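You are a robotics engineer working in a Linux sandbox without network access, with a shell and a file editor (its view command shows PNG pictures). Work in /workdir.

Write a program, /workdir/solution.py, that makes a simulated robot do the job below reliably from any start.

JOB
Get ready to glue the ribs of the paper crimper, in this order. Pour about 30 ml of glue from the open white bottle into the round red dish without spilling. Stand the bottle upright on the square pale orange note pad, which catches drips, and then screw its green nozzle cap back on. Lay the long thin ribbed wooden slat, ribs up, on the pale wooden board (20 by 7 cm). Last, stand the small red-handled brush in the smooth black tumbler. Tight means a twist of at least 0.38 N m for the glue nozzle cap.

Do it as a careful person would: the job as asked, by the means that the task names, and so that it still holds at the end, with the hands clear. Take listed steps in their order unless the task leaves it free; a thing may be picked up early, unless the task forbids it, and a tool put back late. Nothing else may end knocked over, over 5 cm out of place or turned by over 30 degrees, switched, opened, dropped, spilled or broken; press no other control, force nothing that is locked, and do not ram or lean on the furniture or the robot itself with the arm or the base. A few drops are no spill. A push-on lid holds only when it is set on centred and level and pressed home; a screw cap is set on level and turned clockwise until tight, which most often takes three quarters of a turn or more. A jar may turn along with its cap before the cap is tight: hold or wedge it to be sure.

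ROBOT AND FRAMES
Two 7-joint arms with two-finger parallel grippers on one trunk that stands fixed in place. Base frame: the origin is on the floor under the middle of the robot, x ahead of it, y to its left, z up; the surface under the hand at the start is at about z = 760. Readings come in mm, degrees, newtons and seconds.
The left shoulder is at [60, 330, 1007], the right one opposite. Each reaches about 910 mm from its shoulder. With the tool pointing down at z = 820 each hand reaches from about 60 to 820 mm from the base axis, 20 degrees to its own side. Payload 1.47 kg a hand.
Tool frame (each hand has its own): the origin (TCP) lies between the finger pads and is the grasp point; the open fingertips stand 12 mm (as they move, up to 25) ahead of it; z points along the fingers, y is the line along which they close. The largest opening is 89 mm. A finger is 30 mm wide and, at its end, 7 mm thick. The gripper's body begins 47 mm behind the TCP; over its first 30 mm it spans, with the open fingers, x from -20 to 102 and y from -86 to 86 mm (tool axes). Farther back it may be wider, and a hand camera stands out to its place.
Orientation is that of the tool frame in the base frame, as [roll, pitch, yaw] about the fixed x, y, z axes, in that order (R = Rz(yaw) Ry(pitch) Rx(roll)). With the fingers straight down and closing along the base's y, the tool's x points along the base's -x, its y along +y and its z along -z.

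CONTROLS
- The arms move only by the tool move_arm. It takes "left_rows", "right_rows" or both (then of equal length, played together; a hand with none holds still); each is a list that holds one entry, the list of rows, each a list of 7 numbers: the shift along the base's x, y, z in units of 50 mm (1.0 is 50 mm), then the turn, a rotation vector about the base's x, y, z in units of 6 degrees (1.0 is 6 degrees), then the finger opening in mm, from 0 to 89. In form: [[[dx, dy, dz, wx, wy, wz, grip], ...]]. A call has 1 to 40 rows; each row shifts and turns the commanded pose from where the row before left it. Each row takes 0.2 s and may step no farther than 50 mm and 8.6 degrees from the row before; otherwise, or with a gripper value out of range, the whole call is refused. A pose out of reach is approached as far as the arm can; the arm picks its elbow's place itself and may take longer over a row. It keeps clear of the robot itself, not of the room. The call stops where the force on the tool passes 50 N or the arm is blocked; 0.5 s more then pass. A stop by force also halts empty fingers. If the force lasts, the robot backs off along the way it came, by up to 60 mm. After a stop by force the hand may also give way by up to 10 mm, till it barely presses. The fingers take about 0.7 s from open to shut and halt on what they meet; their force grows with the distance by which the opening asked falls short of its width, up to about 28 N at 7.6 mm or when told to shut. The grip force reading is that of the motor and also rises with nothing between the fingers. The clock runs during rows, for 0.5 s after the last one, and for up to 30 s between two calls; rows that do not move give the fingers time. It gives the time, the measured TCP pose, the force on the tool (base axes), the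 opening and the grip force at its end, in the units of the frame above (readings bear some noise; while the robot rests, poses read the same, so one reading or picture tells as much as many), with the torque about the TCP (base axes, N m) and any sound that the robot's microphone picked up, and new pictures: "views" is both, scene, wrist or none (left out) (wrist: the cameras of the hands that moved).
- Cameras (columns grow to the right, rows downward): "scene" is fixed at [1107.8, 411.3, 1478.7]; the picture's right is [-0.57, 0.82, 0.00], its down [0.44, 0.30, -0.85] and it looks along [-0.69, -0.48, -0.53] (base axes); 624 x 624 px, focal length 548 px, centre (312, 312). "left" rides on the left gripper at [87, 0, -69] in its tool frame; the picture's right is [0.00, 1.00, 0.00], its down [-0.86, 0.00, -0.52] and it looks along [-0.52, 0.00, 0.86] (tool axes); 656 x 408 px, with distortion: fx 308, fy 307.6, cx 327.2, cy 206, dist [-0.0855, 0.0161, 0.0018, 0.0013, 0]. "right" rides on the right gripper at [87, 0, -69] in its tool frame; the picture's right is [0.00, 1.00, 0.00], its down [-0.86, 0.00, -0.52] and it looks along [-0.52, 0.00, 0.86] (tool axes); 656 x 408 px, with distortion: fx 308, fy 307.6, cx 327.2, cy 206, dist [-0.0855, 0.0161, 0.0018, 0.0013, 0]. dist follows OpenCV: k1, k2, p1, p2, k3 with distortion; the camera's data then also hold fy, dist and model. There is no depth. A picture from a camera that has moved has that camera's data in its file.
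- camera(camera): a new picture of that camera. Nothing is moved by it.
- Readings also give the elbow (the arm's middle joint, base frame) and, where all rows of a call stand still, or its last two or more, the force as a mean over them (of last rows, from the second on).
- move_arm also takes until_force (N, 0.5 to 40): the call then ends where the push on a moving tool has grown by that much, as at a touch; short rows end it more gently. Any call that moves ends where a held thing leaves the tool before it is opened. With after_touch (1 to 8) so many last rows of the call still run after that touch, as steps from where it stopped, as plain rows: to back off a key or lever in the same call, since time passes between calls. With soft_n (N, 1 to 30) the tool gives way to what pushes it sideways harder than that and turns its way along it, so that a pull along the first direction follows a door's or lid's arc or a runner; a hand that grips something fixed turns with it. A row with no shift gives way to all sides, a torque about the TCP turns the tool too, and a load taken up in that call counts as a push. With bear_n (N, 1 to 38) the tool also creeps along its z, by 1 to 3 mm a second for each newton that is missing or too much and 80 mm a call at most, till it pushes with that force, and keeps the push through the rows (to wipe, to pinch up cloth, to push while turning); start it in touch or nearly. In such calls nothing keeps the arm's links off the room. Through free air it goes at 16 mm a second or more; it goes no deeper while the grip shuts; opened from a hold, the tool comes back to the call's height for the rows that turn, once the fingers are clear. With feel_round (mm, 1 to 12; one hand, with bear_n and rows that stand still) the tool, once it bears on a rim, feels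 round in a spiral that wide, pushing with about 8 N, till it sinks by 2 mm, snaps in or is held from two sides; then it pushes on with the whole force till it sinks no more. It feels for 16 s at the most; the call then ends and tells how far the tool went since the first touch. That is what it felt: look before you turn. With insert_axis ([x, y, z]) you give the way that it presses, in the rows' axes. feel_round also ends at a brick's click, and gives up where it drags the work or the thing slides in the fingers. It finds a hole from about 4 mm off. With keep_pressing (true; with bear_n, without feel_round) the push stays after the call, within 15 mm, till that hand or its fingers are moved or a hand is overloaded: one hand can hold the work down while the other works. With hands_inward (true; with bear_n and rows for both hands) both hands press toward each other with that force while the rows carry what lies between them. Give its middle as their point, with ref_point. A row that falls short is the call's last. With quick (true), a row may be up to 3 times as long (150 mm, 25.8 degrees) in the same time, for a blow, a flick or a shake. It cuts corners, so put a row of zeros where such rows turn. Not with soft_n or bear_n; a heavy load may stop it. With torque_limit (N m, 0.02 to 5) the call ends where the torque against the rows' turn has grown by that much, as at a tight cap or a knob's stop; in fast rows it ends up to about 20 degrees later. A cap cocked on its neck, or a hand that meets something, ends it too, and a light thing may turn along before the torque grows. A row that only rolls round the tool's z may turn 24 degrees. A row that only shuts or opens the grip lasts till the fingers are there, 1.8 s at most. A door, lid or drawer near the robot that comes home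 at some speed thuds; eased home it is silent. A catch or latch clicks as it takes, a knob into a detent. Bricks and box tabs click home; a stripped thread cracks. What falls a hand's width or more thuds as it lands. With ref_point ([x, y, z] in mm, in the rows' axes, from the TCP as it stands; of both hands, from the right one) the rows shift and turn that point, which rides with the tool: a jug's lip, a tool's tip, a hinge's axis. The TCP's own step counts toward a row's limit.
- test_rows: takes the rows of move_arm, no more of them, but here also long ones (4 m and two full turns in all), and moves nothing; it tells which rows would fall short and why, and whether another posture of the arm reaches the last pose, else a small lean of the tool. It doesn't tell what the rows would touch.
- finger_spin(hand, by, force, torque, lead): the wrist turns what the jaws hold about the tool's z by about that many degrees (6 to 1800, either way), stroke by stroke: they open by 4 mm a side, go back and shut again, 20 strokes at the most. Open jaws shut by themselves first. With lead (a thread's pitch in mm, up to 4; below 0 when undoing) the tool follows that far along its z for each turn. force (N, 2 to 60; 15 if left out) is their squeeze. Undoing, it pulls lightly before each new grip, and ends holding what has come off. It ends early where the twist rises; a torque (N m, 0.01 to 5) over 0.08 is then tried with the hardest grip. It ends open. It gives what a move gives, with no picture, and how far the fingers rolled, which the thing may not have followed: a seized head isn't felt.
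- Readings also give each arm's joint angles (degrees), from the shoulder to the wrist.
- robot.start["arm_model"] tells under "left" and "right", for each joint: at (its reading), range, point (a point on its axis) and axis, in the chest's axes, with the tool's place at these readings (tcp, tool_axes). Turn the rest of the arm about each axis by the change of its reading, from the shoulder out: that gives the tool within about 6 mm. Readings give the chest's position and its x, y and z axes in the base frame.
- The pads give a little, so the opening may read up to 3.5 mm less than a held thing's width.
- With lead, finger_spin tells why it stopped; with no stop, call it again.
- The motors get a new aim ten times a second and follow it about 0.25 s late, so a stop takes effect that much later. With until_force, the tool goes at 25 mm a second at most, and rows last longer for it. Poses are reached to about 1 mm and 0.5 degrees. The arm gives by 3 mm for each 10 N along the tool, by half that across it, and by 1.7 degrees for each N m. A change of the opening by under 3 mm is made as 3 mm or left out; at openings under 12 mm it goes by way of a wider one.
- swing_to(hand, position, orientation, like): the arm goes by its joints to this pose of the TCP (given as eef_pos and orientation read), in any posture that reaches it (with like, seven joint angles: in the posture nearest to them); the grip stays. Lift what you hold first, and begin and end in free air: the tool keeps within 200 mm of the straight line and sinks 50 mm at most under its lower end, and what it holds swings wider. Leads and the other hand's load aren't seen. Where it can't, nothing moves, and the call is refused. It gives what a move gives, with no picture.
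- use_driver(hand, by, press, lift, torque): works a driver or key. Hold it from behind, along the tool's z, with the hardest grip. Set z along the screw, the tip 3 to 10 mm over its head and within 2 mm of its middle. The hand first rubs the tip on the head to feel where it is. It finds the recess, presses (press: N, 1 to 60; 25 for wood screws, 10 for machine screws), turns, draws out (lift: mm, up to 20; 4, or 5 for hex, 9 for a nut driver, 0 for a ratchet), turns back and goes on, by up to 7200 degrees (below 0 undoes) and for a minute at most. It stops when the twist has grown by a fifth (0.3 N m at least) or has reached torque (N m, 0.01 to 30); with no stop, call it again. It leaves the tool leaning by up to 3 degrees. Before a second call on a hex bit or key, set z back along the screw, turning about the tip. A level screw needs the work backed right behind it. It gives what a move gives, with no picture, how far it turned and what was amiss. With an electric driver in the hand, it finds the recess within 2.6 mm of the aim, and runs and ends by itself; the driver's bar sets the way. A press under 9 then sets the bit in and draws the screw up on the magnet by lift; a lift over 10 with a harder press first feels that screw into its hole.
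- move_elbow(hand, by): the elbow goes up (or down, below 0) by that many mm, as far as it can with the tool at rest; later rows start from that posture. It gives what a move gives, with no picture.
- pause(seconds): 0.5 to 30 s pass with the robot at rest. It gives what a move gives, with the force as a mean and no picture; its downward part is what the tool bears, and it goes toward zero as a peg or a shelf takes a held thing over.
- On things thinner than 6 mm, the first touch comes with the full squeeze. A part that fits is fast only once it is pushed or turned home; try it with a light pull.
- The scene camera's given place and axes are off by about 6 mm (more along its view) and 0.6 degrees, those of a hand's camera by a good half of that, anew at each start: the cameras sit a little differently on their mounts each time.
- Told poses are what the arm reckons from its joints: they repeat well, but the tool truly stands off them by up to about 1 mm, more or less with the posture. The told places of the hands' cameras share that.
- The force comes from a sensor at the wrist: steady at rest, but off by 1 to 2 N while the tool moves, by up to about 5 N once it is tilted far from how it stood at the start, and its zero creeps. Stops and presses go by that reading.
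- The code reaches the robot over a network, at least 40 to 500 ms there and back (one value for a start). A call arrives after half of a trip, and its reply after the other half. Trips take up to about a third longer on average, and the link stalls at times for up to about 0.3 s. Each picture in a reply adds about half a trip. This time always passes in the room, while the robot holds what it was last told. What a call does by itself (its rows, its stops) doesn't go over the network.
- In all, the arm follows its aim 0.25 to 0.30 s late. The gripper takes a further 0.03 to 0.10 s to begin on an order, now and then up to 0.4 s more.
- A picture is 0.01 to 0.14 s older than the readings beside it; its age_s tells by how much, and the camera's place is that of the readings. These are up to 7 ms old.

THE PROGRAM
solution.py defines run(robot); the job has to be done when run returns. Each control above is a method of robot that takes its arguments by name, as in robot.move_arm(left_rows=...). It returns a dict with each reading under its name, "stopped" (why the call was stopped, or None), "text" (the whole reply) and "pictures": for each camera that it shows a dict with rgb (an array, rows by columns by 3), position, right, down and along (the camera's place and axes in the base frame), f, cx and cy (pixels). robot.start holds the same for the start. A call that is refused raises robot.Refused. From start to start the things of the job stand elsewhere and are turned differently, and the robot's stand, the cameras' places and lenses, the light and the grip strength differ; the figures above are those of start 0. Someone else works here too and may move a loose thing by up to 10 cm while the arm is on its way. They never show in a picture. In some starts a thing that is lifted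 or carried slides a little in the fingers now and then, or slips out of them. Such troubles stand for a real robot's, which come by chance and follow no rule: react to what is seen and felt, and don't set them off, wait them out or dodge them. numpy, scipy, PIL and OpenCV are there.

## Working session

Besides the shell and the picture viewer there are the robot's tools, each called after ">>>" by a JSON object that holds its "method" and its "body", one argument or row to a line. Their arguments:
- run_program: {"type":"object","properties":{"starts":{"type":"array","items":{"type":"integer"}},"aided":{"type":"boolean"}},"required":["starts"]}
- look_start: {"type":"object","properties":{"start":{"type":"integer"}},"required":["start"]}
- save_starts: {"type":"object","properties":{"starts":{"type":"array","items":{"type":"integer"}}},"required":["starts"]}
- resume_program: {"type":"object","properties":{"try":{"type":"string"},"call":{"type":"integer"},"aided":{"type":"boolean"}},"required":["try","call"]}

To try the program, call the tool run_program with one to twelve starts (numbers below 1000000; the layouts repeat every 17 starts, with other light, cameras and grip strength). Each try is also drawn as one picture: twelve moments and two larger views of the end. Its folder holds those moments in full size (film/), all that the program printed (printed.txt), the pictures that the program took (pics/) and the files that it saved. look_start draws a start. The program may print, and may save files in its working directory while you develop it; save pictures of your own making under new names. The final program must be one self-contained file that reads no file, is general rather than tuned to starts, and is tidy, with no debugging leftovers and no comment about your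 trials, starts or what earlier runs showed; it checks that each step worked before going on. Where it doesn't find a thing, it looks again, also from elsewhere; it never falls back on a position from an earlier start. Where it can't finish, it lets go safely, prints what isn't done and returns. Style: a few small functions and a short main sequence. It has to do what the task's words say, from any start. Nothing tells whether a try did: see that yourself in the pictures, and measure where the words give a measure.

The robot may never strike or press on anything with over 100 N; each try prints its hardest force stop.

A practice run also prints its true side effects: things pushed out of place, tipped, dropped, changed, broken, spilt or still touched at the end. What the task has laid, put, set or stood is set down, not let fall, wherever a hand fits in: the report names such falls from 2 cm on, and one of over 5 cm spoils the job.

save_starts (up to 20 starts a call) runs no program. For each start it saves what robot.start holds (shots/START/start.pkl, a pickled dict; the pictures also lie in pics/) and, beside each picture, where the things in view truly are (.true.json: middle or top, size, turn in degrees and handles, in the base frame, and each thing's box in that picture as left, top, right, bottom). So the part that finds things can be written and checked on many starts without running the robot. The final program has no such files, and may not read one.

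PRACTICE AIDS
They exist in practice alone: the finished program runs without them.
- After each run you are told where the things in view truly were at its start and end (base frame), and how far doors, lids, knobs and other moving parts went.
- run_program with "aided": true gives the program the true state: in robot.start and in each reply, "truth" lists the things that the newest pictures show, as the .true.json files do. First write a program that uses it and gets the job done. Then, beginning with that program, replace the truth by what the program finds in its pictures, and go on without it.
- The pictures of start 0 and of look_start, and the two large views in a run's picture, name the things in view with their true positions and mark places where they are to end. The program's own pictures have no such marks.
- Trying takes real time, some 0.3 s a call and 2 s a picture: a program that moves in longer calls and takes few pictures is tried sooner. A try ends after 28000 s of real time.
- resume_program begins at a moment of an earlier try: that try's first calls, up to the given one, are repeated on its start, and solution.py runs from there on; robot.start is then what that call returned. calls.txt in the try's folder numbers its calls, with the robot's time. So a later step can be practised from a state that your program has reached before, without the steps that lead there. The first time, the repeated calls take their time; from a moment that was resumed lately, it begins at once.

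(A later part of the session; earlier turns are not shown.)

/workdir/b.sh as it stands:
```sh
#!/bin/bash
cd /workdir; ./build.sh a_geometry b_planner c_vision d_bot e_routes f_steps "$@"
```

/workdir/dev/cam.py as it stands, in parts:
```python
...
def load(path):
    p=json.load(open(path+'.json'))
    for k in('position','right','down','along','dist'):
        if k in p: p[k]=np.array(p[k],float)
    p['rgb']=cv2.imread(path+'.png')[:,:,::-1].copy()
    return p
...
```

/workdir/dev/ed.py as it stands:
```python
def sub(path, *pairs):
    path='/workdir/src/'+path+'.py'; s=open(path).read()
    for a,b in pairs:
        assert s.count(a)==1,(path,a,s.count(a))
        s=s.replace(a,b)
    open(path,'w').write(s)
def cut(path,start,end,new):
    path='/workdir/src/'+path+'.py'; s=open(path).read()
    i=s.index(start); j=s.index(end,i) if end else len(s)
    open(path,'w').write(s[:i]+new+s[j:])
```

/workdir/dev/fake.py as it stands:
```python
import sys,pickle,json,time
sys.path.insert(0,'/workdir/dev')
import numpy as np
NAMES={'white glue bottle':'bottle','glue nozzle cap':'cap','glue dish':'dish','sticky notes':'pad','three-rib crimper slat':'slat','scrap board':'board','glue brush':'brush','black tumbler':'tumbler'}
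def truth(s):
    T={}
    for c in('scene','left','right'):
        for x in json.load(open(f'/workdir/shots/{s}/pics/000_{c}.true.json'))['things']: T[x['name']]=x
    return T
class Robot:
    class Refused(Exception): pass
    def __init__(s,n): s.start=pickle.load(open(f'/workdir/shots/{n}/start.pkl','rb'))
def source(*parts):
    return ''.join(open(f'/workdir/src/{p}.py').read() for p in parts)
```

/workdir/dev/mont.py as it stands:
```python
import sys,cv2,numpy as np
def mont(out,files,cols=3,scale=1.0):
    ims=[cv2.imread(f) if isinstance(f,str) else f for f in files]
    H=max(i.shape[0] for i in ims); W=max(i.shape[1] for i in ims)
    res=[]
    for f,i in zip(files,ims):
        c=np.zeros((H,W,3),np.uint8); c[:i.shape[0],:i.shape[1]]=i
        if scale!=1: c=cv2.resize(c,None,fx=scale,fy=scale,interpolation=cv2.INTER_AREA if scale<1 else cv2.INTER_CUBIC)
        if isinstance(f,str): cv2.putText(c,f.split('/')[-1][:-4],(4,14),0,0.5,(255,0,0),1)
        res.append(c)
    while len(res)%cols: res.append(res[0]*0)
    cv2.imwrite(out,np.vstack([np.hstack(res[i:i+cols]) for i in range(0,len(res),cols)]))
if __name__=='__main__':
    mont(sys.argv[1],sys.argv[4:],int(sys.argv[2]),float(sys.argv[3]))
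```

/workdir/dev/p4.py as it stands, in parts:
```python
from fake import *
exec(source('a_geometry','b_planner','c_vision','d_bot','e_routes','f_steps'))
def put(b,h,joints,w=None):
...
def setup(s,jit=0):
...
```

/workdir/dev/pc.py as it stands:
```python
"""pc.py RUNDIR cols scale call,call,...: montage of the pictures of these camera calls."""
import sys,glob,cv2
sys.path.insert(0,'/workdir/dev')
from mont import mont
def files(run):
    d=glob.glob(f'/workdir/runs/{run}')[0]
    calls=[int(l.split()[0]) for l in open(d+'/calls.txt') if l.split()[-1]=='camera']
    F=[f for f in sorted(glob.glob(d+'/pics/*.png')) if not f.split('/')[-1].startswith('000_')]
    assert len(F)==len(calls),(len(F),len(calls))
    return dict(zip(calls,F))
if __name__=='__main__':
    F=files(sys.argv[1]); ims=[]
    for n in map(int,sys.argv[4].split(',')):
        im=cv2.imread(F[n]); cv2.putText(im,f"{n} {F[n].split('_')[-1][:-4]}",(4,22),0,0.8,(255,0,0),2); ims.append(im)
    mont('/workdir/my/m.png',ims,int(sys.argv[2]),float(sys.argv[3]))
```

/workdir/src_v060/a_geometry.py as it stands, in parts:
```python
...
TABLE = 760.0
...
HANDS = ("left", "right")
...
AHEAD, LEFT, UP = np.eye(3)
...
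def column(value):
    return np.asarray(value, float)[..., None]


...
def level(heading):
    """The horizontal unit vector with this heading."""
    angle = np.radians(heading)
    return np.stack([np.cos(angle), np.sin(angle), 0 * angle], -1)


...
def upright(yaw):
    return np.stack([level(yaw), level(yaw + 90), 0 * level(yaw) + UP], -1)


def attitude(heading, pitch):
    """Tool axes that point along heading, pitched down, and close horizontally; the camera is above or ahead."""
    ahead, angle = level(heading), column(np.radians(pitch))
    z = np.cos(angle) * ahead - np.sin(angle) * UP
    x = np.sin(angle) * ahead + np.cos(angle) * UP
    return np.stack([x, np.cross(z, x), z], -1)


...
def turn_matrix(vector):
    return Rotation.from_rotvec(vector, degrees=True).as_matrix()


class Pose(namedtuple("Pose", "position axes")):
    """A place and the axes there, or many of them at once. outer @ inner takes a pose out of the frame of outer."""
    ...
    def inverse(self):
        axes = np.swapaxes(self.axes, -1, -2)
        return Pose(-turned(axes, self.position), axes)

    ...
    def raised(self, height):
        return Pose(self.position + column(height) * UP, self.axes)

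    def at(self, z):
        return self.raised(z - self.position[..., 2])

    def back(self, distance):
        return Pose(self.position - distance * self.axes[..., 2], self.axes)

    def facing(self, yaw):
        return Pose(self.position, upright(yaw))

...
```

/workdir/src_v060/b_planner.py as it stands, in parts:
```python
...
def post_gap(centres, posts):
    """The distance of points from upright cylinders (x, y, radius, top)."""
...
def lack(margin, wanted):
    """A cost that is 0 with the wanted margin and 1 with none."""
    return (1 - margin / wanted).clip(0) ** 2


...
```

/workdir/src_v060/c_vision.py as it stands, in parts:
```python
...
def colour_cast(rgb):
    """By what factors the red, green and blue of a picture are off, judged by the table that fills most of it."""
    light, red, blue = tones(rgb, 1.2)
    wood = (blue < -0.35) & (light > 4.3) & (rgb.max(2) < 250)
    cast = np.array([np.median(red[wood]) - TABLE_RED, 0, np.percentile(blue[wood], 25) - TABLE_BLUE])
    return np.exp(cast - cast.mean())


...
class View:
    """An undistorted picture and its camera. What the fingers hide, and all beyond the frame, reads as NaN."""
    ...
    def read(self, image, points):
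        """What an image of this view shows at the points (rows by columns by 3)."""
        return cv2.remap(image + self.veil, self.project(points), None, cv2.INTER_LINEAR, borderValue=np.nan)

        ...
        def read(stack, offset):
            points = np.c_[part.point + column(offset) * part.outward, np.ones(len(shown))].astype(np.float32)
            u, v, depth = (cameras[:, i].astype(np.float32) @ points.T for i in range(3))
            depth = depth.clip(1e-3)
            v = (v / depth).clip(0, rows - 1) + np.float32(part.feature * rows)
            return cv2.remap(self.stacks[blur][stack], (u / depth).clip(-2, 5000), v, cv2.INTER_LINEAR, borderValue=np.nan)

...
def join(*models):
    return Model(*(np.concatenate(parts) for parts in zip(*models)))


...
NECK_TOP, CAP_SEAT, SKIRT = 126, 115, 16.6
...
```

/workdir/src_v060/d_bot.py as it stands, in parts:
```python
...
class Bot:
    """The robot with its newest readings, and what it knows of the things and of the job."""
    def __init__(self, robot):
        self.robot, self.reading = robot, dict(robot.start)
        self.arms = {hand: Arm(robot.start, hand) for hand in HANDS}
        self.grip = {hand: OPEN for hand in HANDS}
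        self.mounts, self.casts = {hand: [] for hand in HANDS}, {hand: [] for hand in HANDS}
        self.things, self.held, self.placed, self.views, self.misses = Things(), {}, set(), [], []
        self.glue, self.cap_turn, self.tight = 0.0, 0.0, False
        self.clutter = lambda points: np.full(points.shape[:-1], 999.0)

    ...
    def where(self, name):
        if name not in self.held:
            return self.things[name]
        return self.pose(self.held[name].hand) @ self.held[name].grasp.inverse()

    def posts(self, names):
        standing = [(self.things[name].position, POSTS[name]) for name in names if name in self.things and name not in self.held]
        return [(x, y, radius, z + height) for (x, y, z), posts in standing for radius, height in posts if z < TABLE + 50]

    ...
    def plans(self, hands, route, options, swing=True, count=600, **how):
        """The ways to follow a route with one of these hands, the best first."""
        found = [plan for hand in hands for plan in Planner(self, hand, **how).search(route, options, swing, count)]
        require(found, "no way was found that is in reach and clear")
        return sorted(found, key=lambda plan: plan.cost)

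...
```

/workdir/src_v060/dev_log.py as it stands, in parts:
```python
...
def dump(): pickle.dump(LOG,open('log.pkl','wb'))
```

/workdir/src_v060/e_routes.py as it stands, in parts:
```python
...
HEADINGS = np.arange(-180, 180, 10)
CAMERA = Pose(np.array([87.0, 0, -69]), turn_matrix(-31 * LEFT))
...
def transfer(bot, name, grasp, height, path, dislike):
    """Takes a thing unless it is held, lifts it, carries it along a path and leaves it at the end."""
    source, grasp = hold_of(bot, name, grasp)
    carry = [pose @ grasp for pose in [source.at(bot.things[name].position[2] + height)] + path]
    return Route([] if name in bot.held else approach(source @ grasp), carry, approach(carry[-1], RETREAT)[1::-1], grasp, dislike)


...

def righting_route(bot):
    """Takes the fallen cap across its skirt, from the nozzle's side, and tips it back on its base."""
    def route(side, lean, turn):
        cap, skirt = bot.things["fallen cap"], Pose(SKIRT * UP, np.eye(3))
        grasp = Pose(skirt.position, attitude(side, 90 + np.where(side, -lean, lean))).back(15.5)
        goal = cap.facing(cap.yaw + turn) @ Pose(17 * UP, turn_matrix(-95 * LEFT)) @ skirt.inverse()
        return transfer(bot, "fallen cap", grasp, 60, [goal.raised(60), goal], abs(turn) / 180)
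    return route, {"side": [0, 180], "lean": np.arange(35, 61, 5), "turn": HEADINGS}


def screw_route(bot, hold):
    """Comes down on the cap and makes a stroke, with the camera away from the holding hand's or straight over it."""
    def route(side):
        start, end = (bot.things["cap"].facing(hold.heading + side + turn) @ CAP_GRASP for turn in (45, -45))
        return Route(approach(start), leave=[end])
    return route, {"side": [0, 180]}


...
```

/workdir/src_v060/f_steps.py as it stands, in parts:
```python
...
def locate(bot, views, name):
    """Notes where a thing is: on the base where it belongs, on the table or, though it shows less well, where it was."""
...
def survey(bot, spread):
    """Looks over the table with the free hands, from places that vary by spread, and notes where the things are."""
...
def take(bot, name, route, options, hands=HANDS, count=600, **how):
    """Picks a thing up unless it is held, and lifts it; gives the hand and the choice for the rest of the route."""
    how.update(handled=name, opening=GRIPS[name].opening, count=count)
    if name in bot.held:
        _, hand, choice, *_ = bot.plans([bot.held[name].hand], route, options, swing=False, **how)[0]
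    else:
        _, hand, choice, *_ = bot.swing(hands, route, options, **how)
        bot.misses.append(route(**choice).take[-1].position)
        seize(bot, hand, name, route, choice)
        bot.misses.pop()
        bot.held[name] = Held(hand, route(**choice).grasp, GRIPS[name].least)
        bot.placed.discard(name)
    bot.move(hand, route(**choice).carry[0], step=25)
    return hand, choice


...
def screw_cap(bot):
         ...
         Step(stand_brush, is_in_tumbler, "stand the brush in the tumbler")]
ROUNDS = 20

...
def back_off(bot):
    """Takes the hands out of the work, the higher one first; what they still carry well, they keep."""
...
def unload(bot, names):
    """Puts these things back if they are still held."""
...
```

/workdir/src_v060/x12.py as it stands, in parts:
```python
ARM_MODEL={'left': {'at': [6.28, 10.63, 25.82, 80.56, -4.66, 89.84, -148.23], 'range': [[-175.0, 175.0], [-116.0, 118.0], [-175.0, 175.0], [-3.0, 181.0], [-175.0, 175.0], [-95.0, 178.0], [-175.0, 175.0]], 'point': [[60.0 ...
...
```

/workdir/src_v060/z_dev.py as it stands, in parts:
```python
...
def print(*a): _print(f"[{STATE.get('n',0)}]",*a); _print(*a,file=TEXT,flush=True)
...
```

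>>> {"method": "run_program", "body": {
  "starts": [652,653,654,655]
}}

```text
start 652: the program ran to its end; ended at 1563 s after 757 calls; force stops 0; side effects: none; picture: runs/069_start652/film.png
truly, at the start (base frame, mm): white glue bottle middle [367.0, 136.0, 823.0], turned 113.0 degrees; glue dish middle [401.0, 401.0, 783.0], turned -158.0 degrees; sticky notes middle [257.0, -21.0, 765.0], turned -27.0 degrees; three-rib crimper slat middle [668.0, -90.0, 762.0], turned 84.0 degrees; scrap board middle [526.0, -296.0, 766.0], turned 118.0 degrees; glue brush middle [345.0, -223.0, 765.0], turned -119.0 degrees; black tumbler middle [556.0, 125.0, 823.0], turned 1.0 degrees; glue nozzle cap middle [410.0, 0.0, 783.0], turned 90.0 degrees; stapler arm middle [535.0, 322.0, 801.0], turned to -0.0 degrees (shut 0.0, open 9.0); stapler middle [535.0, 320.0, 776.0], turned 98.0 degrees
truly, at the end (base frame, mm): white glue bottle middle [249.0, -24.0, 833.0], turned 28.0 degrees; glue dish middle [401.0, 401.0, 783.0], turned -158.0 degrees; sticky notes middle [257.0, -20.0, 765.0], turned -28.0 degrees; three-rib crimper slat middle [668.0, -90.0, 762.0], turned 84.0 degrees; scrap board middle [526.0, -296.0, 766.0], turned 118.0 degrees; glue brush middle [345.0, -223.0, 765.0], turned -119.0 degrees; black tumbler middle [556.0, 125.0, 823.0], turned 1.0 degrees; glue stick cap middle [430.0, 530.0, 842.0], turned 90.0 degrees; glue stick middle [430.0, 530.0, 804.0], turned 90.0 degrees; bone folder middle [340.0, 580.0, 763.0], turned 90.0 degrees; finished prop bag middle [500.0, -550.0, 783.0]; yardstick middle [270.0, 700.0, 761.0], turned 90.0 degrees; stapler arm middle [535.0, 322.0, 801.0], turned to -0.0 degrees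 (shut 0.0, open 9.0); stapler middle [535.0, 320.0, 776.0], turned 98.0 degrees; binder clip handle middle [611.0, 411.0, 779.0], turned to -0.0 degrees (shut 0.0, open 42.0); binder clip middle [614.0, 412.0, 767.0], turned 110.0 degrees
truly, parts that move: stapler arm turns from 0 (shut) to 9 (open) degrees: -0 at the start, -0 to -0 on the way, -0 at the end; binder clip handle turns from 0 (shut) to 42 (open) degrees: -0 at the start, -0 to -0 on the way, -0 at the end; binder clip handle turns from 0 (shut) to 42 (open) degrees: -0 at the start, -0 to -0 on the way, -0 at the end; spring clamp arm turns from 0 (shut) to 36 (open) degrees: -0 at the start, -0 to -0 on the way, -0 at the end; binder clip handle turns from 0 (shut) to 42 (open) degrees: -0 at the start, -0 to -0 on the way, -0 at the end; left glasses arm turns from 0 (shut) to 72 (open) degrees: 0 at the start, 0 to 0 on the way, 0 at the end
Beginning again: the cap slipped.
Beginning again: no way was found that is in reach and clear.
Beginning again: no way was found that is in reach and clear.
Beginning again: no way was found that is in reach and clear.
Beginning again: no way was found that is in reach and clear.
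Beginning again: no way was found that is in reach and clear.
Beginning again: no way was found that is in reach and clear.
Beginning again: no way was found that is in reach and clear.
Beginning again: no way was found that is in reach and clear.
Beginning again: no way was found that is in reach and clear.
Beginning again: no way was found that is in reach and clear.
Beginning again: no way was found that is in reach and clear.
Beginning again: no way was found that is in reach and clear.
Beginning again: no way was found that is in reach and clear.
Beginning again: no way was found that is in reach and clear.
Beginning again: no way was found that is in reach and clear.
Beginning again: no way was found that is in reach and clear.
Not done: lay the slat on the board; stand the brush in the tumbler

start 653: the program ran to its end; ended at 687 s after 383 calls; force stops 0; side effects: none; picture: runs/069_start653/film.png
truly, at the start (base frame, mm): white glue bottle middle [572.0, 70.0, 823.0], turned 149.0 degrees; glue dish middle [370.0, 119.0, 783.0], turned -156.0 degrees; sticky notes middle [370.0, -70.0, 765.0], turned -21.0 degrees; three-rib crimper slat middle [785.0, -90.0, 763.0], turned -166.0 degrees; scrap board middle [594.0, -129.0, 766.0], turned -89.0 degrees; glue brush middle [423.0, -242.0, 765.0], turned 133.0 degrees; black tumbler middle [727.0, 94.0, 823.0], turned 51.0 degrees; stapler arm middle [585.0, 272.0, 801.0], turned to -0.0 degrees (shut 0.0, open 9.0); glue stick cap middle [480.0, 480.0, 842.0], turned 90.0 degrees; stapler middle [585.0, 270.0, 776.0], turned 98.0 degrees; glue nozzle cap middle [460.0, -50.0, 783.0], turned 90.0 degrees; glue stick middle [480.0, 480.0, 804.0], turned 90.0 degrees; eraser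 middle [690.0, 220.0, 766.0], turned 120.0 degrees; binder clip handle middle [661.0, 361.0, 779.0], turned to -0.0 degrees (shut 0.0, open 42.0)
truly, at the end (base frame, mm): white glue bottle middle [370.0, -65.0, 833.0], turned 150.0 degrees; glue dish middle [370.0, 119.0, 783.0], turned -156.0 degrees; sticky notes middle [370.0, -70.0, 765.0], turned -21.0 degrees; three-rib crimper slat middle [594.0, -129.0, 774.0], turned 91.0 degrees; black tumbler middle [727.0, 94.0, 823.0], turned 51.0 degrees; glue stick cap middle [480.0, 480.0, 842.0], turned 90.0 degrees; glue stick middle [480.0, 480.0, 804.0], turned 90.0 degrees; bone folder middle [390.0, 530.0, 763.0], turned 90.0 degrees; yardstick middle [320.0, 650.0, 761.0], turned 90.0 degrees; spring clamp arm middle [432.0, 699.0, 773.0], turned to -0.0 degrees (shut 0.0, open 36.0); finished prop bag middle [550.0, -600.0, 783.0]; spring clamp middle [463.0, 695.0, 773.0], turned 90.0 degrees
truly, parts that move: stapler arm turns from 0 (shut) to 9 (open) degrees: -0 at the start, -0 to -0 on the way, -0 at the end; binder clip handle turns from 0 (shut) to 42 (open) degrees: -0 at the start, -0 to -0 on the way, -0 at the end; binder clip handle turns from 0 (shut) to 42 (open) degrees: -0 at the start, -0 to -0 on the way, -0 at the end; binder clip handle turns from 0 (shut) to 42 (open) degrees: -0 at the start, -0 to -0 on the way, -0 at the end; spring clamp arm turns from 0 (shut) to 36 (open) degrees: -0 at the start, -0 to -0 on the way, -0 at the end
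Beginning again: the brush is not where it was.
Done, with about 31 ml of glue in the dish.

start 654: the program ran to its end; ended at 621 s after 351 calls; force stops 0; side effects: none; picture: runs/069_start654/film.png
truly, at the start (base frame, mm): white glue bottle middle [603.0, -241.0, 823.0], turned -153.0 degrees; glue dish middle [463.0, 152.0, 783.0], turned -92.0 degrees; sticky notes middle [306.0, 88.0, 765.0], turned 94.0 degrees; three-rib crimper slat middle [678.0, -273.0, 762.0], turned -91.0 degrees; scrap board middle [559.0, -381.0, 766.0], turned 130.0 degrees; glue brush middle [332.0, -168.0, 765.0], turned 67.0 degrees; black tumbler middle [720.0, 56.0, 823.0], turned -123.0 degrees; glue nozzle cap middle [460.0, -100.0, 783.0], turned 90.0 degrees; stapler arm middle [585.0, 222.0, 801.0], turned to -0.0 degrees (shut 0.0, open 9.0); stapler middle [585.0, 220.0, 776.0], turned 98.0 degrees
truly, at the end (base frame, mm): white glue bottle middle [306.0, 91.0, 833.0], turned -27.0 degrees; glue dish middle [463.0, 152.0, 783.0], turned -92.0 degrees; sticky notes middle [307.0, 88.0, 765.0], turned 94.0 degrees; three-rib crimper slat middle [558.0, -376.0, 774.0], turned -49.0 degrees; scrap board middle [559.0, -381.0, 766.0], turned 130.0 degrees; glue brush middle [720.0, 73.0, 847.0], turned 72.0 degrees; black tumbler middle [720.0, 56.0, 823.0], turned -123.0 degrees; glue stick cap middle [480.0, 430.0, 842.0], turned 90.0 degrees; glue stick middle [480.0, 430.0, 804.0], turned 90.0 degrees; bone folder middle [390.0, 480.0, 763.0], turned 90.0 degrees; yardstick middle [320.0, 600.0, 761.0], turned 90.0 degrees; spring clamp arm middle [432.0, 649.0, 773.0], turned to -0.0 degrees (shut 0.0, open 36.0); spring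 clamp middle [463.0, 645.0, 773.0], turned 90.0 degrees; finished prop bag middle [550.0, -650.0, 783.0]
truly, parts that move: stapler arm turns from 0 (shut) to 9 (open) degrees: -0 at the start, -0 to -0 on the way, -0 at the end; binder clip handle turns from 0 (shut) to 42 (open) degrees: -0 at the start, -0 to -0 on the way, -0 at the end; binder clip handle turns from 0 (shut) to 42 (open) degrees: -0 at the start, -0 to -0 on the way, -0 at the end; left glasses arm turns from 0 (shut) to 72 (open) degrees: 0 at the start, 0 to 0 on the way, 0 at the end; spring clamp arm turns from 0 (shut) to 36 (open) degrees: -0 at the start, -0 to -0 on the way, -0 at the end; binder clip handle turns from 0 (shut) to 42 (open) degrees: -0 at the start, -0 to -0 on the way, -0 at the end
Done, with about 31 ml of glue in the dish.

start 655: the program ran to its end; ended at 538 s after 325 calls; force stops 0; side effects: none; picture: runs/069_start655/film.png
truly, at the start (base frame, mm): white glue bottle middle [533.0, -19.0, 823.0], turned -30.0 degrees; glue dish middle [432.0, 323.0, 783.0], turned -102.0 degrees; sticky notes middle [262.0, -58.0, 765.0], turned 132.0 degrees; three-rib crimper slat middle [677.0, -117.0, 762.0], turned -84.0 degrees; scrap board middle [505.0, -159.0, 766.0], turned 5.0 degrees; glue brush middle [318.0, -360.0, 765.0], turned -8.0 degrees; black tumbler middle [557.0, 105.0, 823.0], turned 133.0 degrees; glue nozzle cap middle [410.0, -50.0, 783.0], turned 90.0 degrees; stapler arm middle [535.0, 272.0, 801.0], turned to -0.0 degrees (shut 0.0, open 9.0)
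truly, at the end (base frame, mm): white glue bottle middle [261.0, -57.0, 833.0], turned -158.0 degrees; glue dish middle [432.0, 323.0, 783.0], turned -102.0 degrees; sticky notes middle [262.0, -58.0, 765.0], turned 132.0 degrees; three-rib crimper slat middle [505.0, -157.0, 774.0], turned -175.0 degrees; scrap board middle [505.0, -159.0, 766.0], turned 5.0 degrees; glue brush middle [564.0, 93.0, 847.0], turned -59.0 degrees; black tumbler middle [557.0, 105.0, 823.0], turned 133.0 degrees; glue stick cap middle [430.0, 480.0, 842.0], turned 90.0 degrees; glue stick middle [430.0, 480.0, 804.0], turned 90.0 degrees; bone folder middle [340.0, 530.0, 763.0], turned 90.0 degrees; finished prop bag middle [500.0, -600.0, 783.0]; yardstick middle [270.0, 650.0, 761.0], turned 90.0 degrees; spring clamp arm middle [382.0, 699.0, 773.0], turned to -0.0 degrees (shut 0.0, open 36.0); spring clamp middle [413.0, 695.0, 773.0], turned 90.0 degrees; stapler arm middle [535.0, 272.0, 801.0], turned to -0.0 degrees (shut 0.0, open 9.0); stapler middle [535.0, 270.0, 776.0], turned 98.0 degrees
truly, parts that move: stapler arm turns from 0 (shut) to 9 (open) degrees: -0 at the start, -0 to -0 on the way, -0 at the end; binder clip handle turns from 0 (shut) to 42 (open) degrees: -0 at the start, -0 to -0 on the way, -0 at the end; binder clip handle turns from 0 (shut) to 42 (open) degrees: -0 at the start, -0 to -0 on the way, -0 at the end; left glasses arm turns from 0 (shut) to 72 (open) degrees: 0 at the start, 0 to 0 on the way, 0 at the end; spring clamp arm turns from 0 (shut) to 36 (open) degrees: -0 at the start, -0 to -0 on the way, -0 at the end; binder clip handle turns from 0 (shut) to 42 (open) degrees: -0 at the start, -0 to -0 on the way, -0 at the end
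Done, with about 31 ml of glue in the dish.
```

```bash
cd /workdir && cat dev/b1.py | head -60; echo ----; cat dev/k11.py | head -60; grep -n "camera" runs/069_start652/calls.txt | awk '{printf "%s ",$1}' | cut -c1-1500
```

```text
import sys,json,cv2,numpy as np
sys.path.insert(0,'/workdir/dev')
from pc import files
F=files('057_start623')
for n in (8,136,220,264,316):
    j=json.load(open(F[n][:-4]+'.json')); print(n,F[n],np.round(j['position'],1))
ims=[]
for n in (8,136,220,264,316,247):
    im=cv2.imread(F[n]); cv2.putText(im,str(n),(4,22),0,0.8,(255,0,0),2); ims.append(im)
from mont import mont
mont('/workdir/my/m.png',ims,2,1)
----
from k7 import *
from pc import files
run='054_start539'; F=files(run); d='/workdir/runs/'+run
P=[(cam.load(F[n][:-4]),F[n].split('_')[-1][:-4]) for n in sorted(F)[:6]]
casts={h:np.median([colour_cast(View(p,p['position']).rgb) for p,k in P if k==h][:3],0) for h in HANDS}; print(casts)
def get(n):
    p,h=cam.load(F[n][:-4]),F[n].split('_')[-1][:-4]; p['rgb']=p['rgb']/casts[h]
    return View(p,p['position'],Pose(p['position'],np.array([-p['down'],p['right'],p['along']]).T)@CAMERA.inverse(),89)
true=Pose(np.array([265,144,760.]),upright(-94)); ims=[]; M=MODELS['pad']
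for n in (116,120,143,147):
    v=get(n); fs=[refine([v],M,true,(al,9,0,0,0,3),count=240) for al in (9,38,9,38)]
    print(n,[((true.inverse()@f.pose).position[:2].round(1).tolist(),round(f.score,2),int(f.count)) for f in fs])
    ims.append(draw(v,[(M,f.pose) for f in fs[:2]],500,str(n)))
mont('/workdir/my/m.png',ims,2,1)
2:2 4:4 6:6 8:8 10:10 12:12 14:14 16:16 18:18 20:20 24:24 26:26 28:28 30:30 34:34 37:37 39:39 40:40 42:42 44:44 46:46 48:48 50:50 52:52 54:54 56:56 58:58 60:60 62:62 64:64 66:66 68:68 70:70 72:72 74:74 76:76 78:78 80:80 82:82 84:84 86:86 88:88 90:90 92:92 94:94 96:96 98:98 100:100 102:102 104:104 106:106 108:108 110:110 112:112 114:114 122:122 123:123 126:126 134:134 136:136 138:138 140:140 142:142 144:144 146:146 148:148 150:150 152:152 156:156 158:158 160:160 162:162 176:176 178:178 180:180 182:182 184:184 186:186 188:188 190:190 192:192 194:194 204:204 206:206 208:208 210:210 212:212 214:214 216:216 218:218 220:220 222:222 232:232 234:234 236:236 238:238 240:240 242:242 244:244 246:246 248:248 250:250 260:260 262:262 264:264 266:266 268:268 270:270 272:272 274:274 276:276 278:278 288:288 290:290 292:292 294:294 296:296 298:298 300:300 302:302 304:304 306:306 316:316 318:318 320:320 322:322 324:324 326:326 328:328 330:330 332:332 334:334 344:344 346:346 348:348 350:350 352:352 354:354 356:356 358:358 360:360 362:362 372:372 374:374 376:376 378:378 380:380 382:382 384:384 386:386 388:388 390:390 400:400 402:402 404:404 406:406 408:408 410:410 412:412 414:414 416:416 418:418 428:428 430:430 432:432 434:434 436:436 438:438 440:440 442:442 444:444 446:446 456:456 458:458 460:460 462:462 464:464 466:466 468:468 470:470 472:472 474:474 484:484 486:486 488:488 490:490 492:492 494:494 496:496 498:498 500:500 502:502 512:512 514:514 516:516 518:518 520:520 522:522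 524:524 526:526 52
```

View /workdir/runs/069_start652/film.png

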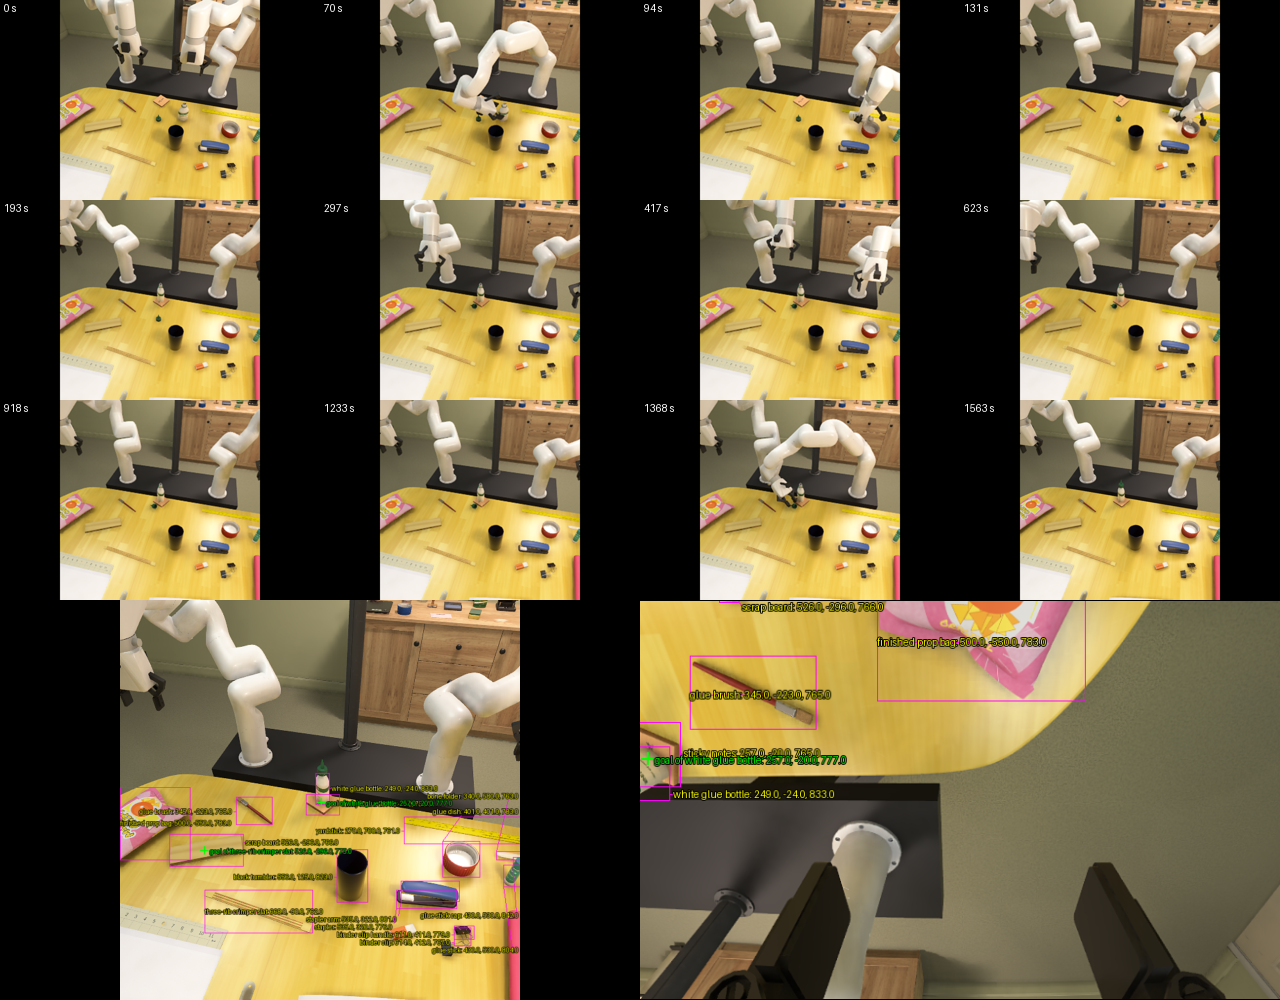

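```bash
cd /workdir/dev && export OMP_NUM_THREADS=1 OPENBLAS_NUM_THREADS=1 && cat k7.py | head -20; sed -n 155,175p ../runs/069_start652/calls.txt | tr '\n' ';'; echo; sed -n 620,680p ../runs/069_start652/calls.txt | tr '\n' ';'
cat > q2.py <<'E'
from p4 import *
import cam
from pc import files
from mont import mont
run='069_start652'; F=files(run)
P=[(cam.load(F[n][:-4]),F[n].split('_')[-1][:-4]) for n in sorted(F)[:6]]
casts={h:np.median([colour_cast(View(p,p['position']).rgb) for p,k in P if k==h][:3],0) for h in HANDS}
def get(n):
    p,h=cam.load(F[n][:-4]),F[n].split('_')[-1][:-4]; p['rgb']=p['rgb']/casts[h]
    return View(p,p['position'],Pose(p['position'],np.array([-p['down'],p['right'],p['along']]).T)@CAMERA.inverse(),89)
if __name__=='__main__':
    views=[get(n) for n in range(204,223,2)]
    b=setup(6); b.things.clear()
    for name in ("pad", "board", "dish", "tumbler", "bottle", "cap", "slat", "brush", "fallen cap"):
        locate(b,views,name)
        if name in b.things: print(name,b.things[name].position.round(),round(b.things[name].yaw))
    pickle.dump({k:tuple(v) for k,v in b.things.items()},open('q2.pkl','wb'))
    mont('/workdir/my/m.png',[cv2.imread(F[n]) for n in (156,162,212,214)],2,1)
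E
python q2.py
```

```text
import sys; sys.path.insert(0,'/workdir/dev')
from r import *
from fake import truth,NAMES
import os
def survey_views(d,balance,count=8,first=0):
    F=[f for f in sorted(glob.glob(d+'/pics/*.png')) if not os.path.basename(f).startswith('000_')]
    P=[(cam.load(f[:-4]),f.split('_')[-1][:-4]) for f in F[:8]]
    casts={h:np.median([colour_cast(View(p,p['position']).rgb) for p,k in P if k==h][:3],0) for h in HANDS}
    V=[]
    for f in F[first:first+count]:
        p,h=cam.load(f[:-4]),f.split('_')[-1][:-4]
        tool=Pose(p['position'],np.array([-p['down'],p['right'],p['along']]).T)@CAMERA.inverse()
        if balance: p['rgb']=p['rgb']/casts[h]
        V.append(View(p,p['position'],tool,89))
    return V
def runs():
    seen={}
    for d in sorted(glob.glob('/workdir/runs/0[2-9]*_start*')):
        if os.path.exists(d+'/calls.txt') and len(glob.glob(d+'/pics/*.png'))>=11 and open(d+'/calls.txt').read().split()[3:8:4]==['swing_to','camera']: seen.setdefault(d.split('start')[1],d)
    return list(seen.values())
155 250.3 s swing_to;156 250.6 s camera;157 253.4 s move_arm;158 253.6 s camera;159 255.0 s move_arm;160 255.3 s camera;161 256.5 s move_arm;162 256.7 s camera;163 258.1 s move_arm;164 259.3 s move_arm;165 261.7 s move_arm;166 263.5 s pause;167 265.2 s move_arm;168 266.2 s move_arm;169 267.2 s move_arm;170 268.4 s move_arm;171 270.0 s move_arm;172 271.0 s move_arm;173 272.5 s move_arm;174 275.4 s swing_to;175 278.0 s swing_to;
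620 1298.7 s move_arm;621 1299.7 s move_arm;622 1300.6 s move_arm;623 1303.2 s swing_to;624 1303.4 s camera;625 1305.9 s swing_to;626 1306.1 s camera;627 1308.1 s swing_to;628 1308.4 s camera;629 1310.4 s swing_to;630 1310.7 s camera;631 1312.5 s swing_to;632 1312.8 s camera;633 1314.3 s swing_to;634 1314.6 s camera;635 1316.4 s swing_to;636 1316.6 s camera;637 1318.6 s swing_to;638 1318.8 s camera;639 1320.8 s swing_to;640 1321.1 s camera;641 1322.8 s swing_to;642 1323.1 s camera;643 1325.2 s swing_to;644 1327.0 s swing_to;645 1360.7 s swing_to;646 1361.0 s camera;647 1363.2 s move_arm;648 1363.4 s camera;649 1365.0 s move_arm;650 1365.2 s camera;651 1366.6 s move_arm;652 1366.8 s camera;653 1368.0 s move_arm;654 1369.6 s move_arm;655 1372.6 s move_arm;656 1374.0 s move_arm;657 1374.2 s camera;658 1375.8 s move_arm;659 1380.4 s move_arm;660 1381.4 s move_arm;661 1384.2 s move_arm;662 1385.4 s move_arm;663 1387.0 s move_arm;664 1388.8 s move_arm;665 1390.1 s move_arm;666 1392.8 s swing_to;667 1395.0 s swing_to;668 1395.2 s camera;669 1397.5 s swing_to;670 1397.8 s camera;671 1399.8 s swing_to;672 1400.1 s camera;673 1401.8 s swing_to;674 1402.1 s camera;675 1403.9 s swing_to;676 1404.2 s camera;677 1405.9 s swing_to;678 1406.2 s camera;679 1408.2 s swing_to;680 1408.5 s camera;pad [259. -21. 760.] 62
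board [ 527. -297.  760.] -242
dish [403. 403. 760.] 0
tumbler [558. 126. 760.] 0
bottle [249. -27. 770.] 27
slat [671. -91. 760.] 84
brush [ 346. -224.  760.] -119
fallen cap [325. -50. 760.] -118
```

View /workdir/my/m.png

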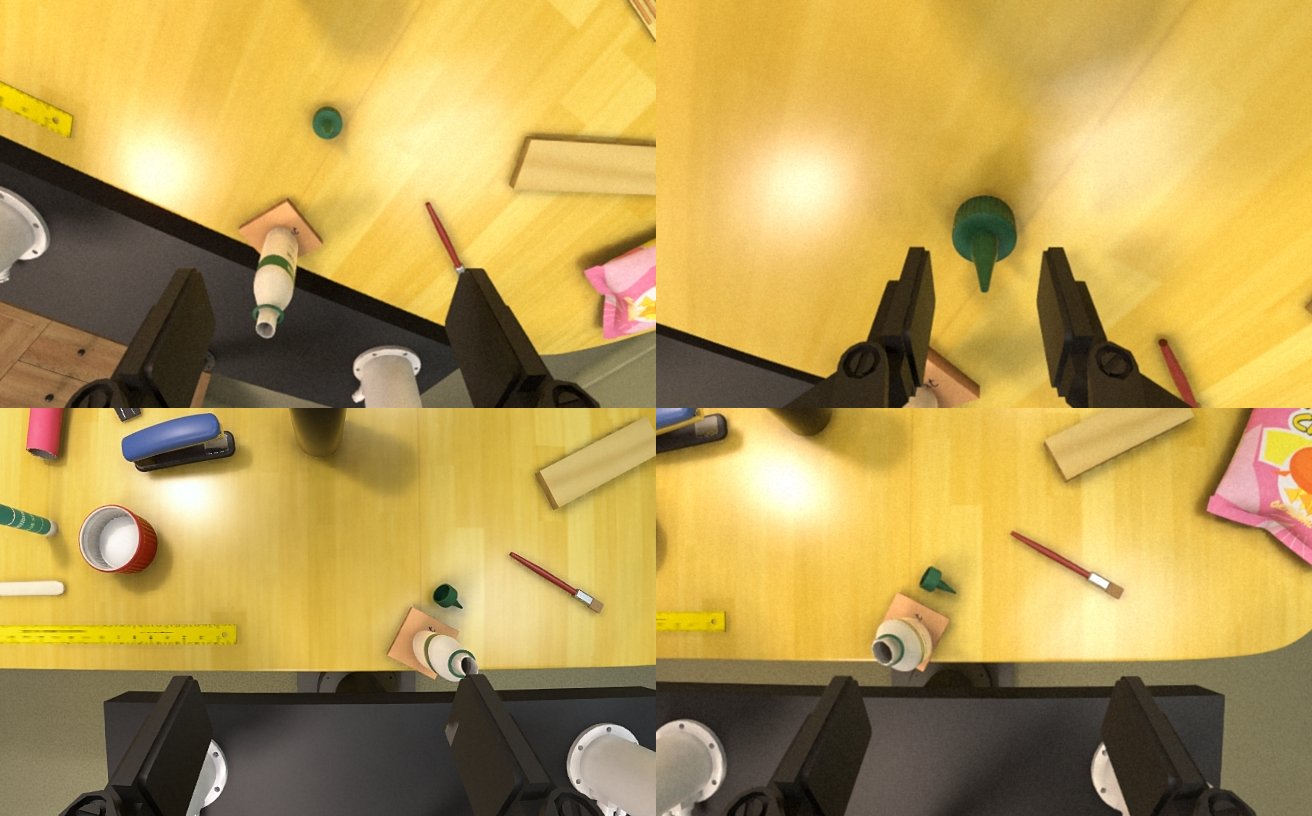

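```bash
cd /workdir/dev && export OMP_NUM_THREADS=1 OPENBLAS_NUM_THREADS=1 && python - <<'E'
from ed import *
cut('e_routes','def righting_route(bot):','def screw_route','''def righting_route(bot):
    """Takes the fallen cap across its skirt, from the nozzle's side, and tips it back on its base, there or at its old spot.
    If there is no room for that, takes it at another lean and just lays it down at that spot."""
    def route(side, lean, turn, height, shift):
        cap, skirt, tips = bot.things["fallen cap"], Pose(SKIRT * UP, np.eye(3)), lean >= 35
        grasp = Pose(skirt.position, attitude(side, 90 + np.where(side, -lean, lean))).back(column(8 + abs(lean) / 6))
        spot = cap.position + column(shift | ~tips) * (bot.spots.get("cap", cap).at(TABLE).position - cap.position)
        goal = Pose(spot, upright(cap.yaw + turn)) @ Pose(17 * UP, turn_matrix(column(-95 * tips) * LEFT)) @ skirt.inverse()
        return transfer(bot, "fallen cap", grasp, height, [goal.raised(height), goal],
                        abs(turn) / 180 + height / 100 + 3 * ~shift + 7 * ~tips)
    return route, {"side": [0, 180], "lean": np.r_[-60:31:15, 35:61:5], "turn": HEADINGS, "height": [60, 60, 190], "shift": [True, False]}


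''')
sub('d_bot',("        self.glue, self.cap_turn, self.tight = 0.0, 0.0, False","        self.spots, self.glue, self.cap_turn, self.tight = {}, 0.0, 0.0, False"))
sub('f_steps',("        bot.misses.pop()\n","        bot.misses.pop()\n        bot.spots.setdefault(name, bot.things[name])\n"),
 ("ROUNDS = 20","ROUNDS = 30"))
E
cat > q3.py <<'E'
from p4 import *
def old_route(bot):
    def route(side, lean, turn):
        cap, skirt = bot.things["fallen cap"], Pose(SKIRT * UP, np.eye(3))
        grasp = Pose(skirt.position, attitude(side, 90 + np.where(side, -lean, lean))).back(15.5)
        goal = cap.facing(cap.yaw + turn) @ Pose(17 * UP, turn_matrix(-95 * LEFT)) @ skirt.inverse()
        return transfer(bot, "fallen cap", grasp, 60, [goal.raised(60), goal], abs(turn) / 180)
    return route, {"side": [0, 180], "lean": np.arange(35, 61, 5), "turn": HEADINGS}
def go(b,f,**k):
    t=time.time()
    try:
        pl=b.plans(HANDS,*f(b),opening=46,handled='fallen cap',**k)[0]
        return f"{pl.cost:5.1f} {pl.hand[0]} "+' '.join(f'{k[0]}{int(v)}' for k,v in pl.choice.items())+f' {time.time()-t:.1f}s'
    except Trouble: return 'FAIL'
b=setup(6); b.things.clear(); b.things.update({k:Pose(*v) for k,v in pickle.load(open('q2.pkl','rb')).items()})
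b.spots['cap']=Pose(np.array([410,0,760.]),np.eye(3))
if sys.argv[1]=='case':
    for k in range(5): print(go(b,old_route),'|',go(b,righting_route),'|',go(b,righting_route,count=1500),flush=True)
else:
    rng=np.random.default_rng(1)
    for k in range(16):
        d,a,y=rng.uniform(60,130),rng.uniform(-80,80),rng.uniform(-180,180)
        b.things['fallen cap']=Pose(b.things['bottle'].at(760).position+d*level(a),upright(y))
        print(f'{d:4.0f} {a:4.0f} {y:4.0f}',go(b,old_route),'|',go(b,righting_route,count=1500),flush=True)
E
(timeout 200 python q3.py case > /tmp/a.txt 2>&1 &  timeout 200 python q3.py mc > /tmp/b.txt 2>&1; wait); cat /tmp/a.txt /tmp/b.txt
```

```text
FAIL |  11.4 l s0 l-60 t30 h60 s1 1.7s |  11.4 l s0 l-60 t20 h60 s1 1.9s
FAIL |  11.5 l s0 l-60 t10 h60 s1 1.6s |  11.4 l s0 l-60 t40 h60 s1 2.0s
FAIL |  11.4 l s0 l-60 t30 h60 s1 1.4s |  11.3 l s0 l-60 t20 h60 s1 1.9s
FAIL |  11.3 l s0 l-60 t20 h60 s1 1.6s |  11.3 l s0 l-60 t20 h60 s1 1.8s
FAIL |  11.3 l s0 l-60 t20 h60 s1 1.4s |  11.4 l s0 l-60 t30 h60 s1 1.8s
  96   72 -128 FAIL |   7.8 l s0 l-30 t0 h60 s1 2.5s
 126  -30  -28   2.8 r s180 l60 t-70 0.9s |   2.7 r s180 l60 t-20 h60 s1 2.1s
 118  -15   18   2.7 r s0 l35 t80 1.4s |   3.3 l s0 l35 t40 h60 s1 2.2s
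  62   41   14   8.8 l s0 l40 t-180 1.3s |   3.5 r s0 l35 t-50 h60 s1 1.9s
  83   46  -71 FAIL |   9.2 r s180 l-30 t0 h60 s1 1.9s
  92  -59  -35   2.9 r s0 l35 t140 0.9s |   2.9 r s0 l35 t0 h60 s1 2.2s
  74  -38   90 FAIL |   9.7 r s0 l-60 t-10 h60 s1 2.1s
  80   -2  173 FAIL |   7.8 r s180 l-30 t0 h60 s1 1.8s
 127   36   15 FAIL |   7.8 r s0 l0 t0 h60 s1 2.0s
  79  -54  169 FAIL |   8.3 r s180 l-30 t0 h60 s1 1.9s
  96  -61   44   4.7 l s180 l60 t10 1.9s |   4.8 l s180 l60 t0 h60 s1 3.0s
 114   18  150 FAIL |   7.8 l s180 l-15 t0 h60 s1 2.2s
  63    5  -15   7.4 r s0 l35 t-180 1.4s |   2.7 r s180 l60 t-20 h60 s1 2.0s
  64   23  127 FAIL |  17.9 r s0 l-60 t20 h60 s1 2.3s
 102  -38  122 FAIL |   7.8 r s180 l-30 t0 h60 s1 3.0s
  96    2   91   2.3 r s0 l35 t20 2.2s |   3.0 r s0 l35 t0 h60 s1 2.4s
```

```bash
cd /workdir/dev && export OMP_NUM_THREADS=1 OPENBLAS_NUM_THREADS=1 && python - <<'E'
from ed import *
sub('e_routes',
('''    If there is no room for that, takes it at another lean and just lays it down at that spot."""''','''    If there is no room for that, takes it at another lean and just lays it at that spot, with its nozzle toward free room."""'''),
('''        return transfer(bot, "fallen cap", grasp, height, [goal.raised(height), goal],
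                        abs(turn) / 180 + height / 100 + 3 * ~shift + 7 * ~tips)
''','''        room = post_gap(spot + 90 * level(cap.yaw + turn), bot.posts(("bottle", "dish", "tumbler")))
        return transfer(bot, "fallen cap", grasp, height, [goal.raised(height), goal],
                        height / 100 + np.where(tips, abs(turn) / 180 + 2 * ~shift, 6 + 4 * lack(room, 150)))
'''))
E
cd /workdir && python - <<'E'
s=open('src/x12.py').read().split('\n')[1]
open('src/x14.py','w').write('\n'+s+'''
def run(robot):
    robot.start.setdefault('arm_model',ARM_MODEL); robot.start.setdefault('chest position',[-0.0, 0.1, 1007.1])
    bot=Bot(robot); bot.glue=30; bot.placed.add('bottle'); bot.spots['cap']=Pose(np.array([410,0,760.]),np.eye(3))
    old=bot.swing
    def loud(*a,**k):
        p=old(*a,**k)
        if 'shift' in p.choice: print('plan',p.hand,p.cost,p.choice)
        return p
    bot.swing=loud
    for k in range(4):
        try:
            survey(bot,0)
            print({n:(p.position.round().tolist(),round(p.yaw)) for n,p in bot.things.items() if 'cap' in n})
            if 'cap' in bot.things: return
            screw_cap(bot)
        except Trouble as t:
            print('trouble',t); back_off(bot); unload(bot,['fallen cap'])
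''')
E
./b.sh x14; cd dev; timeout 100 python q3.py case
```

```text
1460 ../solution.py
FAIL |  10.2 l s0 l-60 t30 h60 s0 1.3s |  10.2 l s0 l-60 t40 h60 s1 1.8s
FAIL |  10.2 l s0 l-60 t50 h60 s0 1.4s |  10.2 l s0 l-60 t40 h60 s1 1.9s
FAIL |  10.2 l s0 l-60 t40 h60 s0 1.8s |  10.3 l s0 l-60 t20 h60 s1 2.2s
FAIL |  10.2 l s0 l-60 t40 h60 s1 1.3s |  10.2 l s0 l-60 t40 h60 s1 1.7s
FAIL |  10.3 l s0 l-60 t20 h60 s1 1.3s |  10.2 l s0 l-60 t30 h60 s1 1.7s
```

>>> {"method": "resume_program", "body": {
  "try": "069_start652",
  "call": 174
}}

```text
start 652: the program ran to its end; ended at 488 s after 110 calls; force stops 0; side effects: none; picture: runs/070_start652/film.png
truly, at the start (base frame, mm): white glue bottle middle [367.0, 136.0, 823.0], turned 113.0 degrees; glue dish middle [401.0, 401.0, 783.0], turned -158.0 degrees; sticky notes middle [257.0, -21.0, 765.0], turned -27.0 degrees; three-rib crimper slat middle [668.0, -90.0, 762.0], turned 84.0 degrees; scrap board middle [526.0, -296.0, 766.0], turned 118.0 degrees; glue brush middle [345.0, -223.0, 765.0], turned -119.0 degrees; black tumbler middle [556.0, 125.0, 823.0], turned 1.0 degrees; glue nozzle cap middle [410.0, 0.0, 783.0], turned 90.0 degrees; stapler arm middle [535.0, 322.0, 801.0], turned to -0.0 degrees (shut 0.0, open 9.0); stapler middle [535.0, 320.0, 776.0], turned 98.0 degrees
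truly, at the end (base frame, mm): white glue bottle middle [249.0, -27.0, 833.0], turned 31.0 degrees; glue dish middle [401.0, 401.0, 783.0], turned -158.0 degrees; sticky notes middle [257.0, -21.0, 765.0], turned -27.0 degrees; three-rib crimper slat middle [668.0, -90.0, 762.0], turned 84.0 degrees; scrap board middle [526.0, -296.0, 766.0], turned 118.0 degrees; glue brush middle [345.0, -223.0, 765.0], turned -119.0 degrees; black tumbler middle [556.0, 125.0, 823.0], turned 1.0 degrees; glue stick cap middle [430.0, 530.0, 842.0], turned 90.0 degrees; glue stick middle [430.0, 530.0, 804.0], turned 90.0 degrees; bone folder middle [340.0, 580.0, 763.0], turned 90.0 degrees; finished prop bag middle [500.0, -550.0, 783.0]; yardstick middle [270.0, 700.0, 761.0], turned 90.0 degrees; stapler arm middle [535.0, 322.0, 801.0], turned to -0.0 degrees (shut 0.0, open 9.0); spring clamp arm middle [382.0, 749.0, 773.0], turned to -0.0 degrees (shut 0.0, open 36.0); stapler middle [535.0, 320.0, 776.0], turned 98.0 degrees; spring clamp middle [412.0, 745.0, 773.0], turned 90.0 degrees
truly, parts that move: stapler arm turns from 0 (shut) to 9 (open) degrees: -0 at the start, -0 to -0 on the way, -0 at the end; binder clip handle turns from 0 (shut) to 42 (open) degrees: -0 at the start, -0 to -0 on the way, -0 at the end; binder clip handle turns from 0 (shut) to 42 (open) degrees: -0 at the start, -0 to -0 on the way, -0 at the end; binder clip handle turns from 0 (shut) to 42 (open) degrees: -0 at the start, -0 to -0 on the way, -0 at the end; spring clamp arm turns from 0 (shut) to 36 (open) degrees: -0 at the start, -0 to -0 on the way, -0 at the end
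{'fallen cap': ([325.0, -49.0, 760.0], -118)}
plan left 9.982329734098506 {'side': np.int64(0), 'lean': np.int64(-60), 'turn': np.int64(30), 'height': np.int64(60), 'shift': np.True_}
{'fallen cap': ([412.0, -1.0, 760.0], -92)}
plan right 2.7871536465645885 {'side': np.int64(180), 'lean': np.int64(60), 'turn': np.int64(0), 'height': np.int64(60), 'shift': np.True_}
{'cap': ([412.0, 7.0, 760.0], 0)}
```

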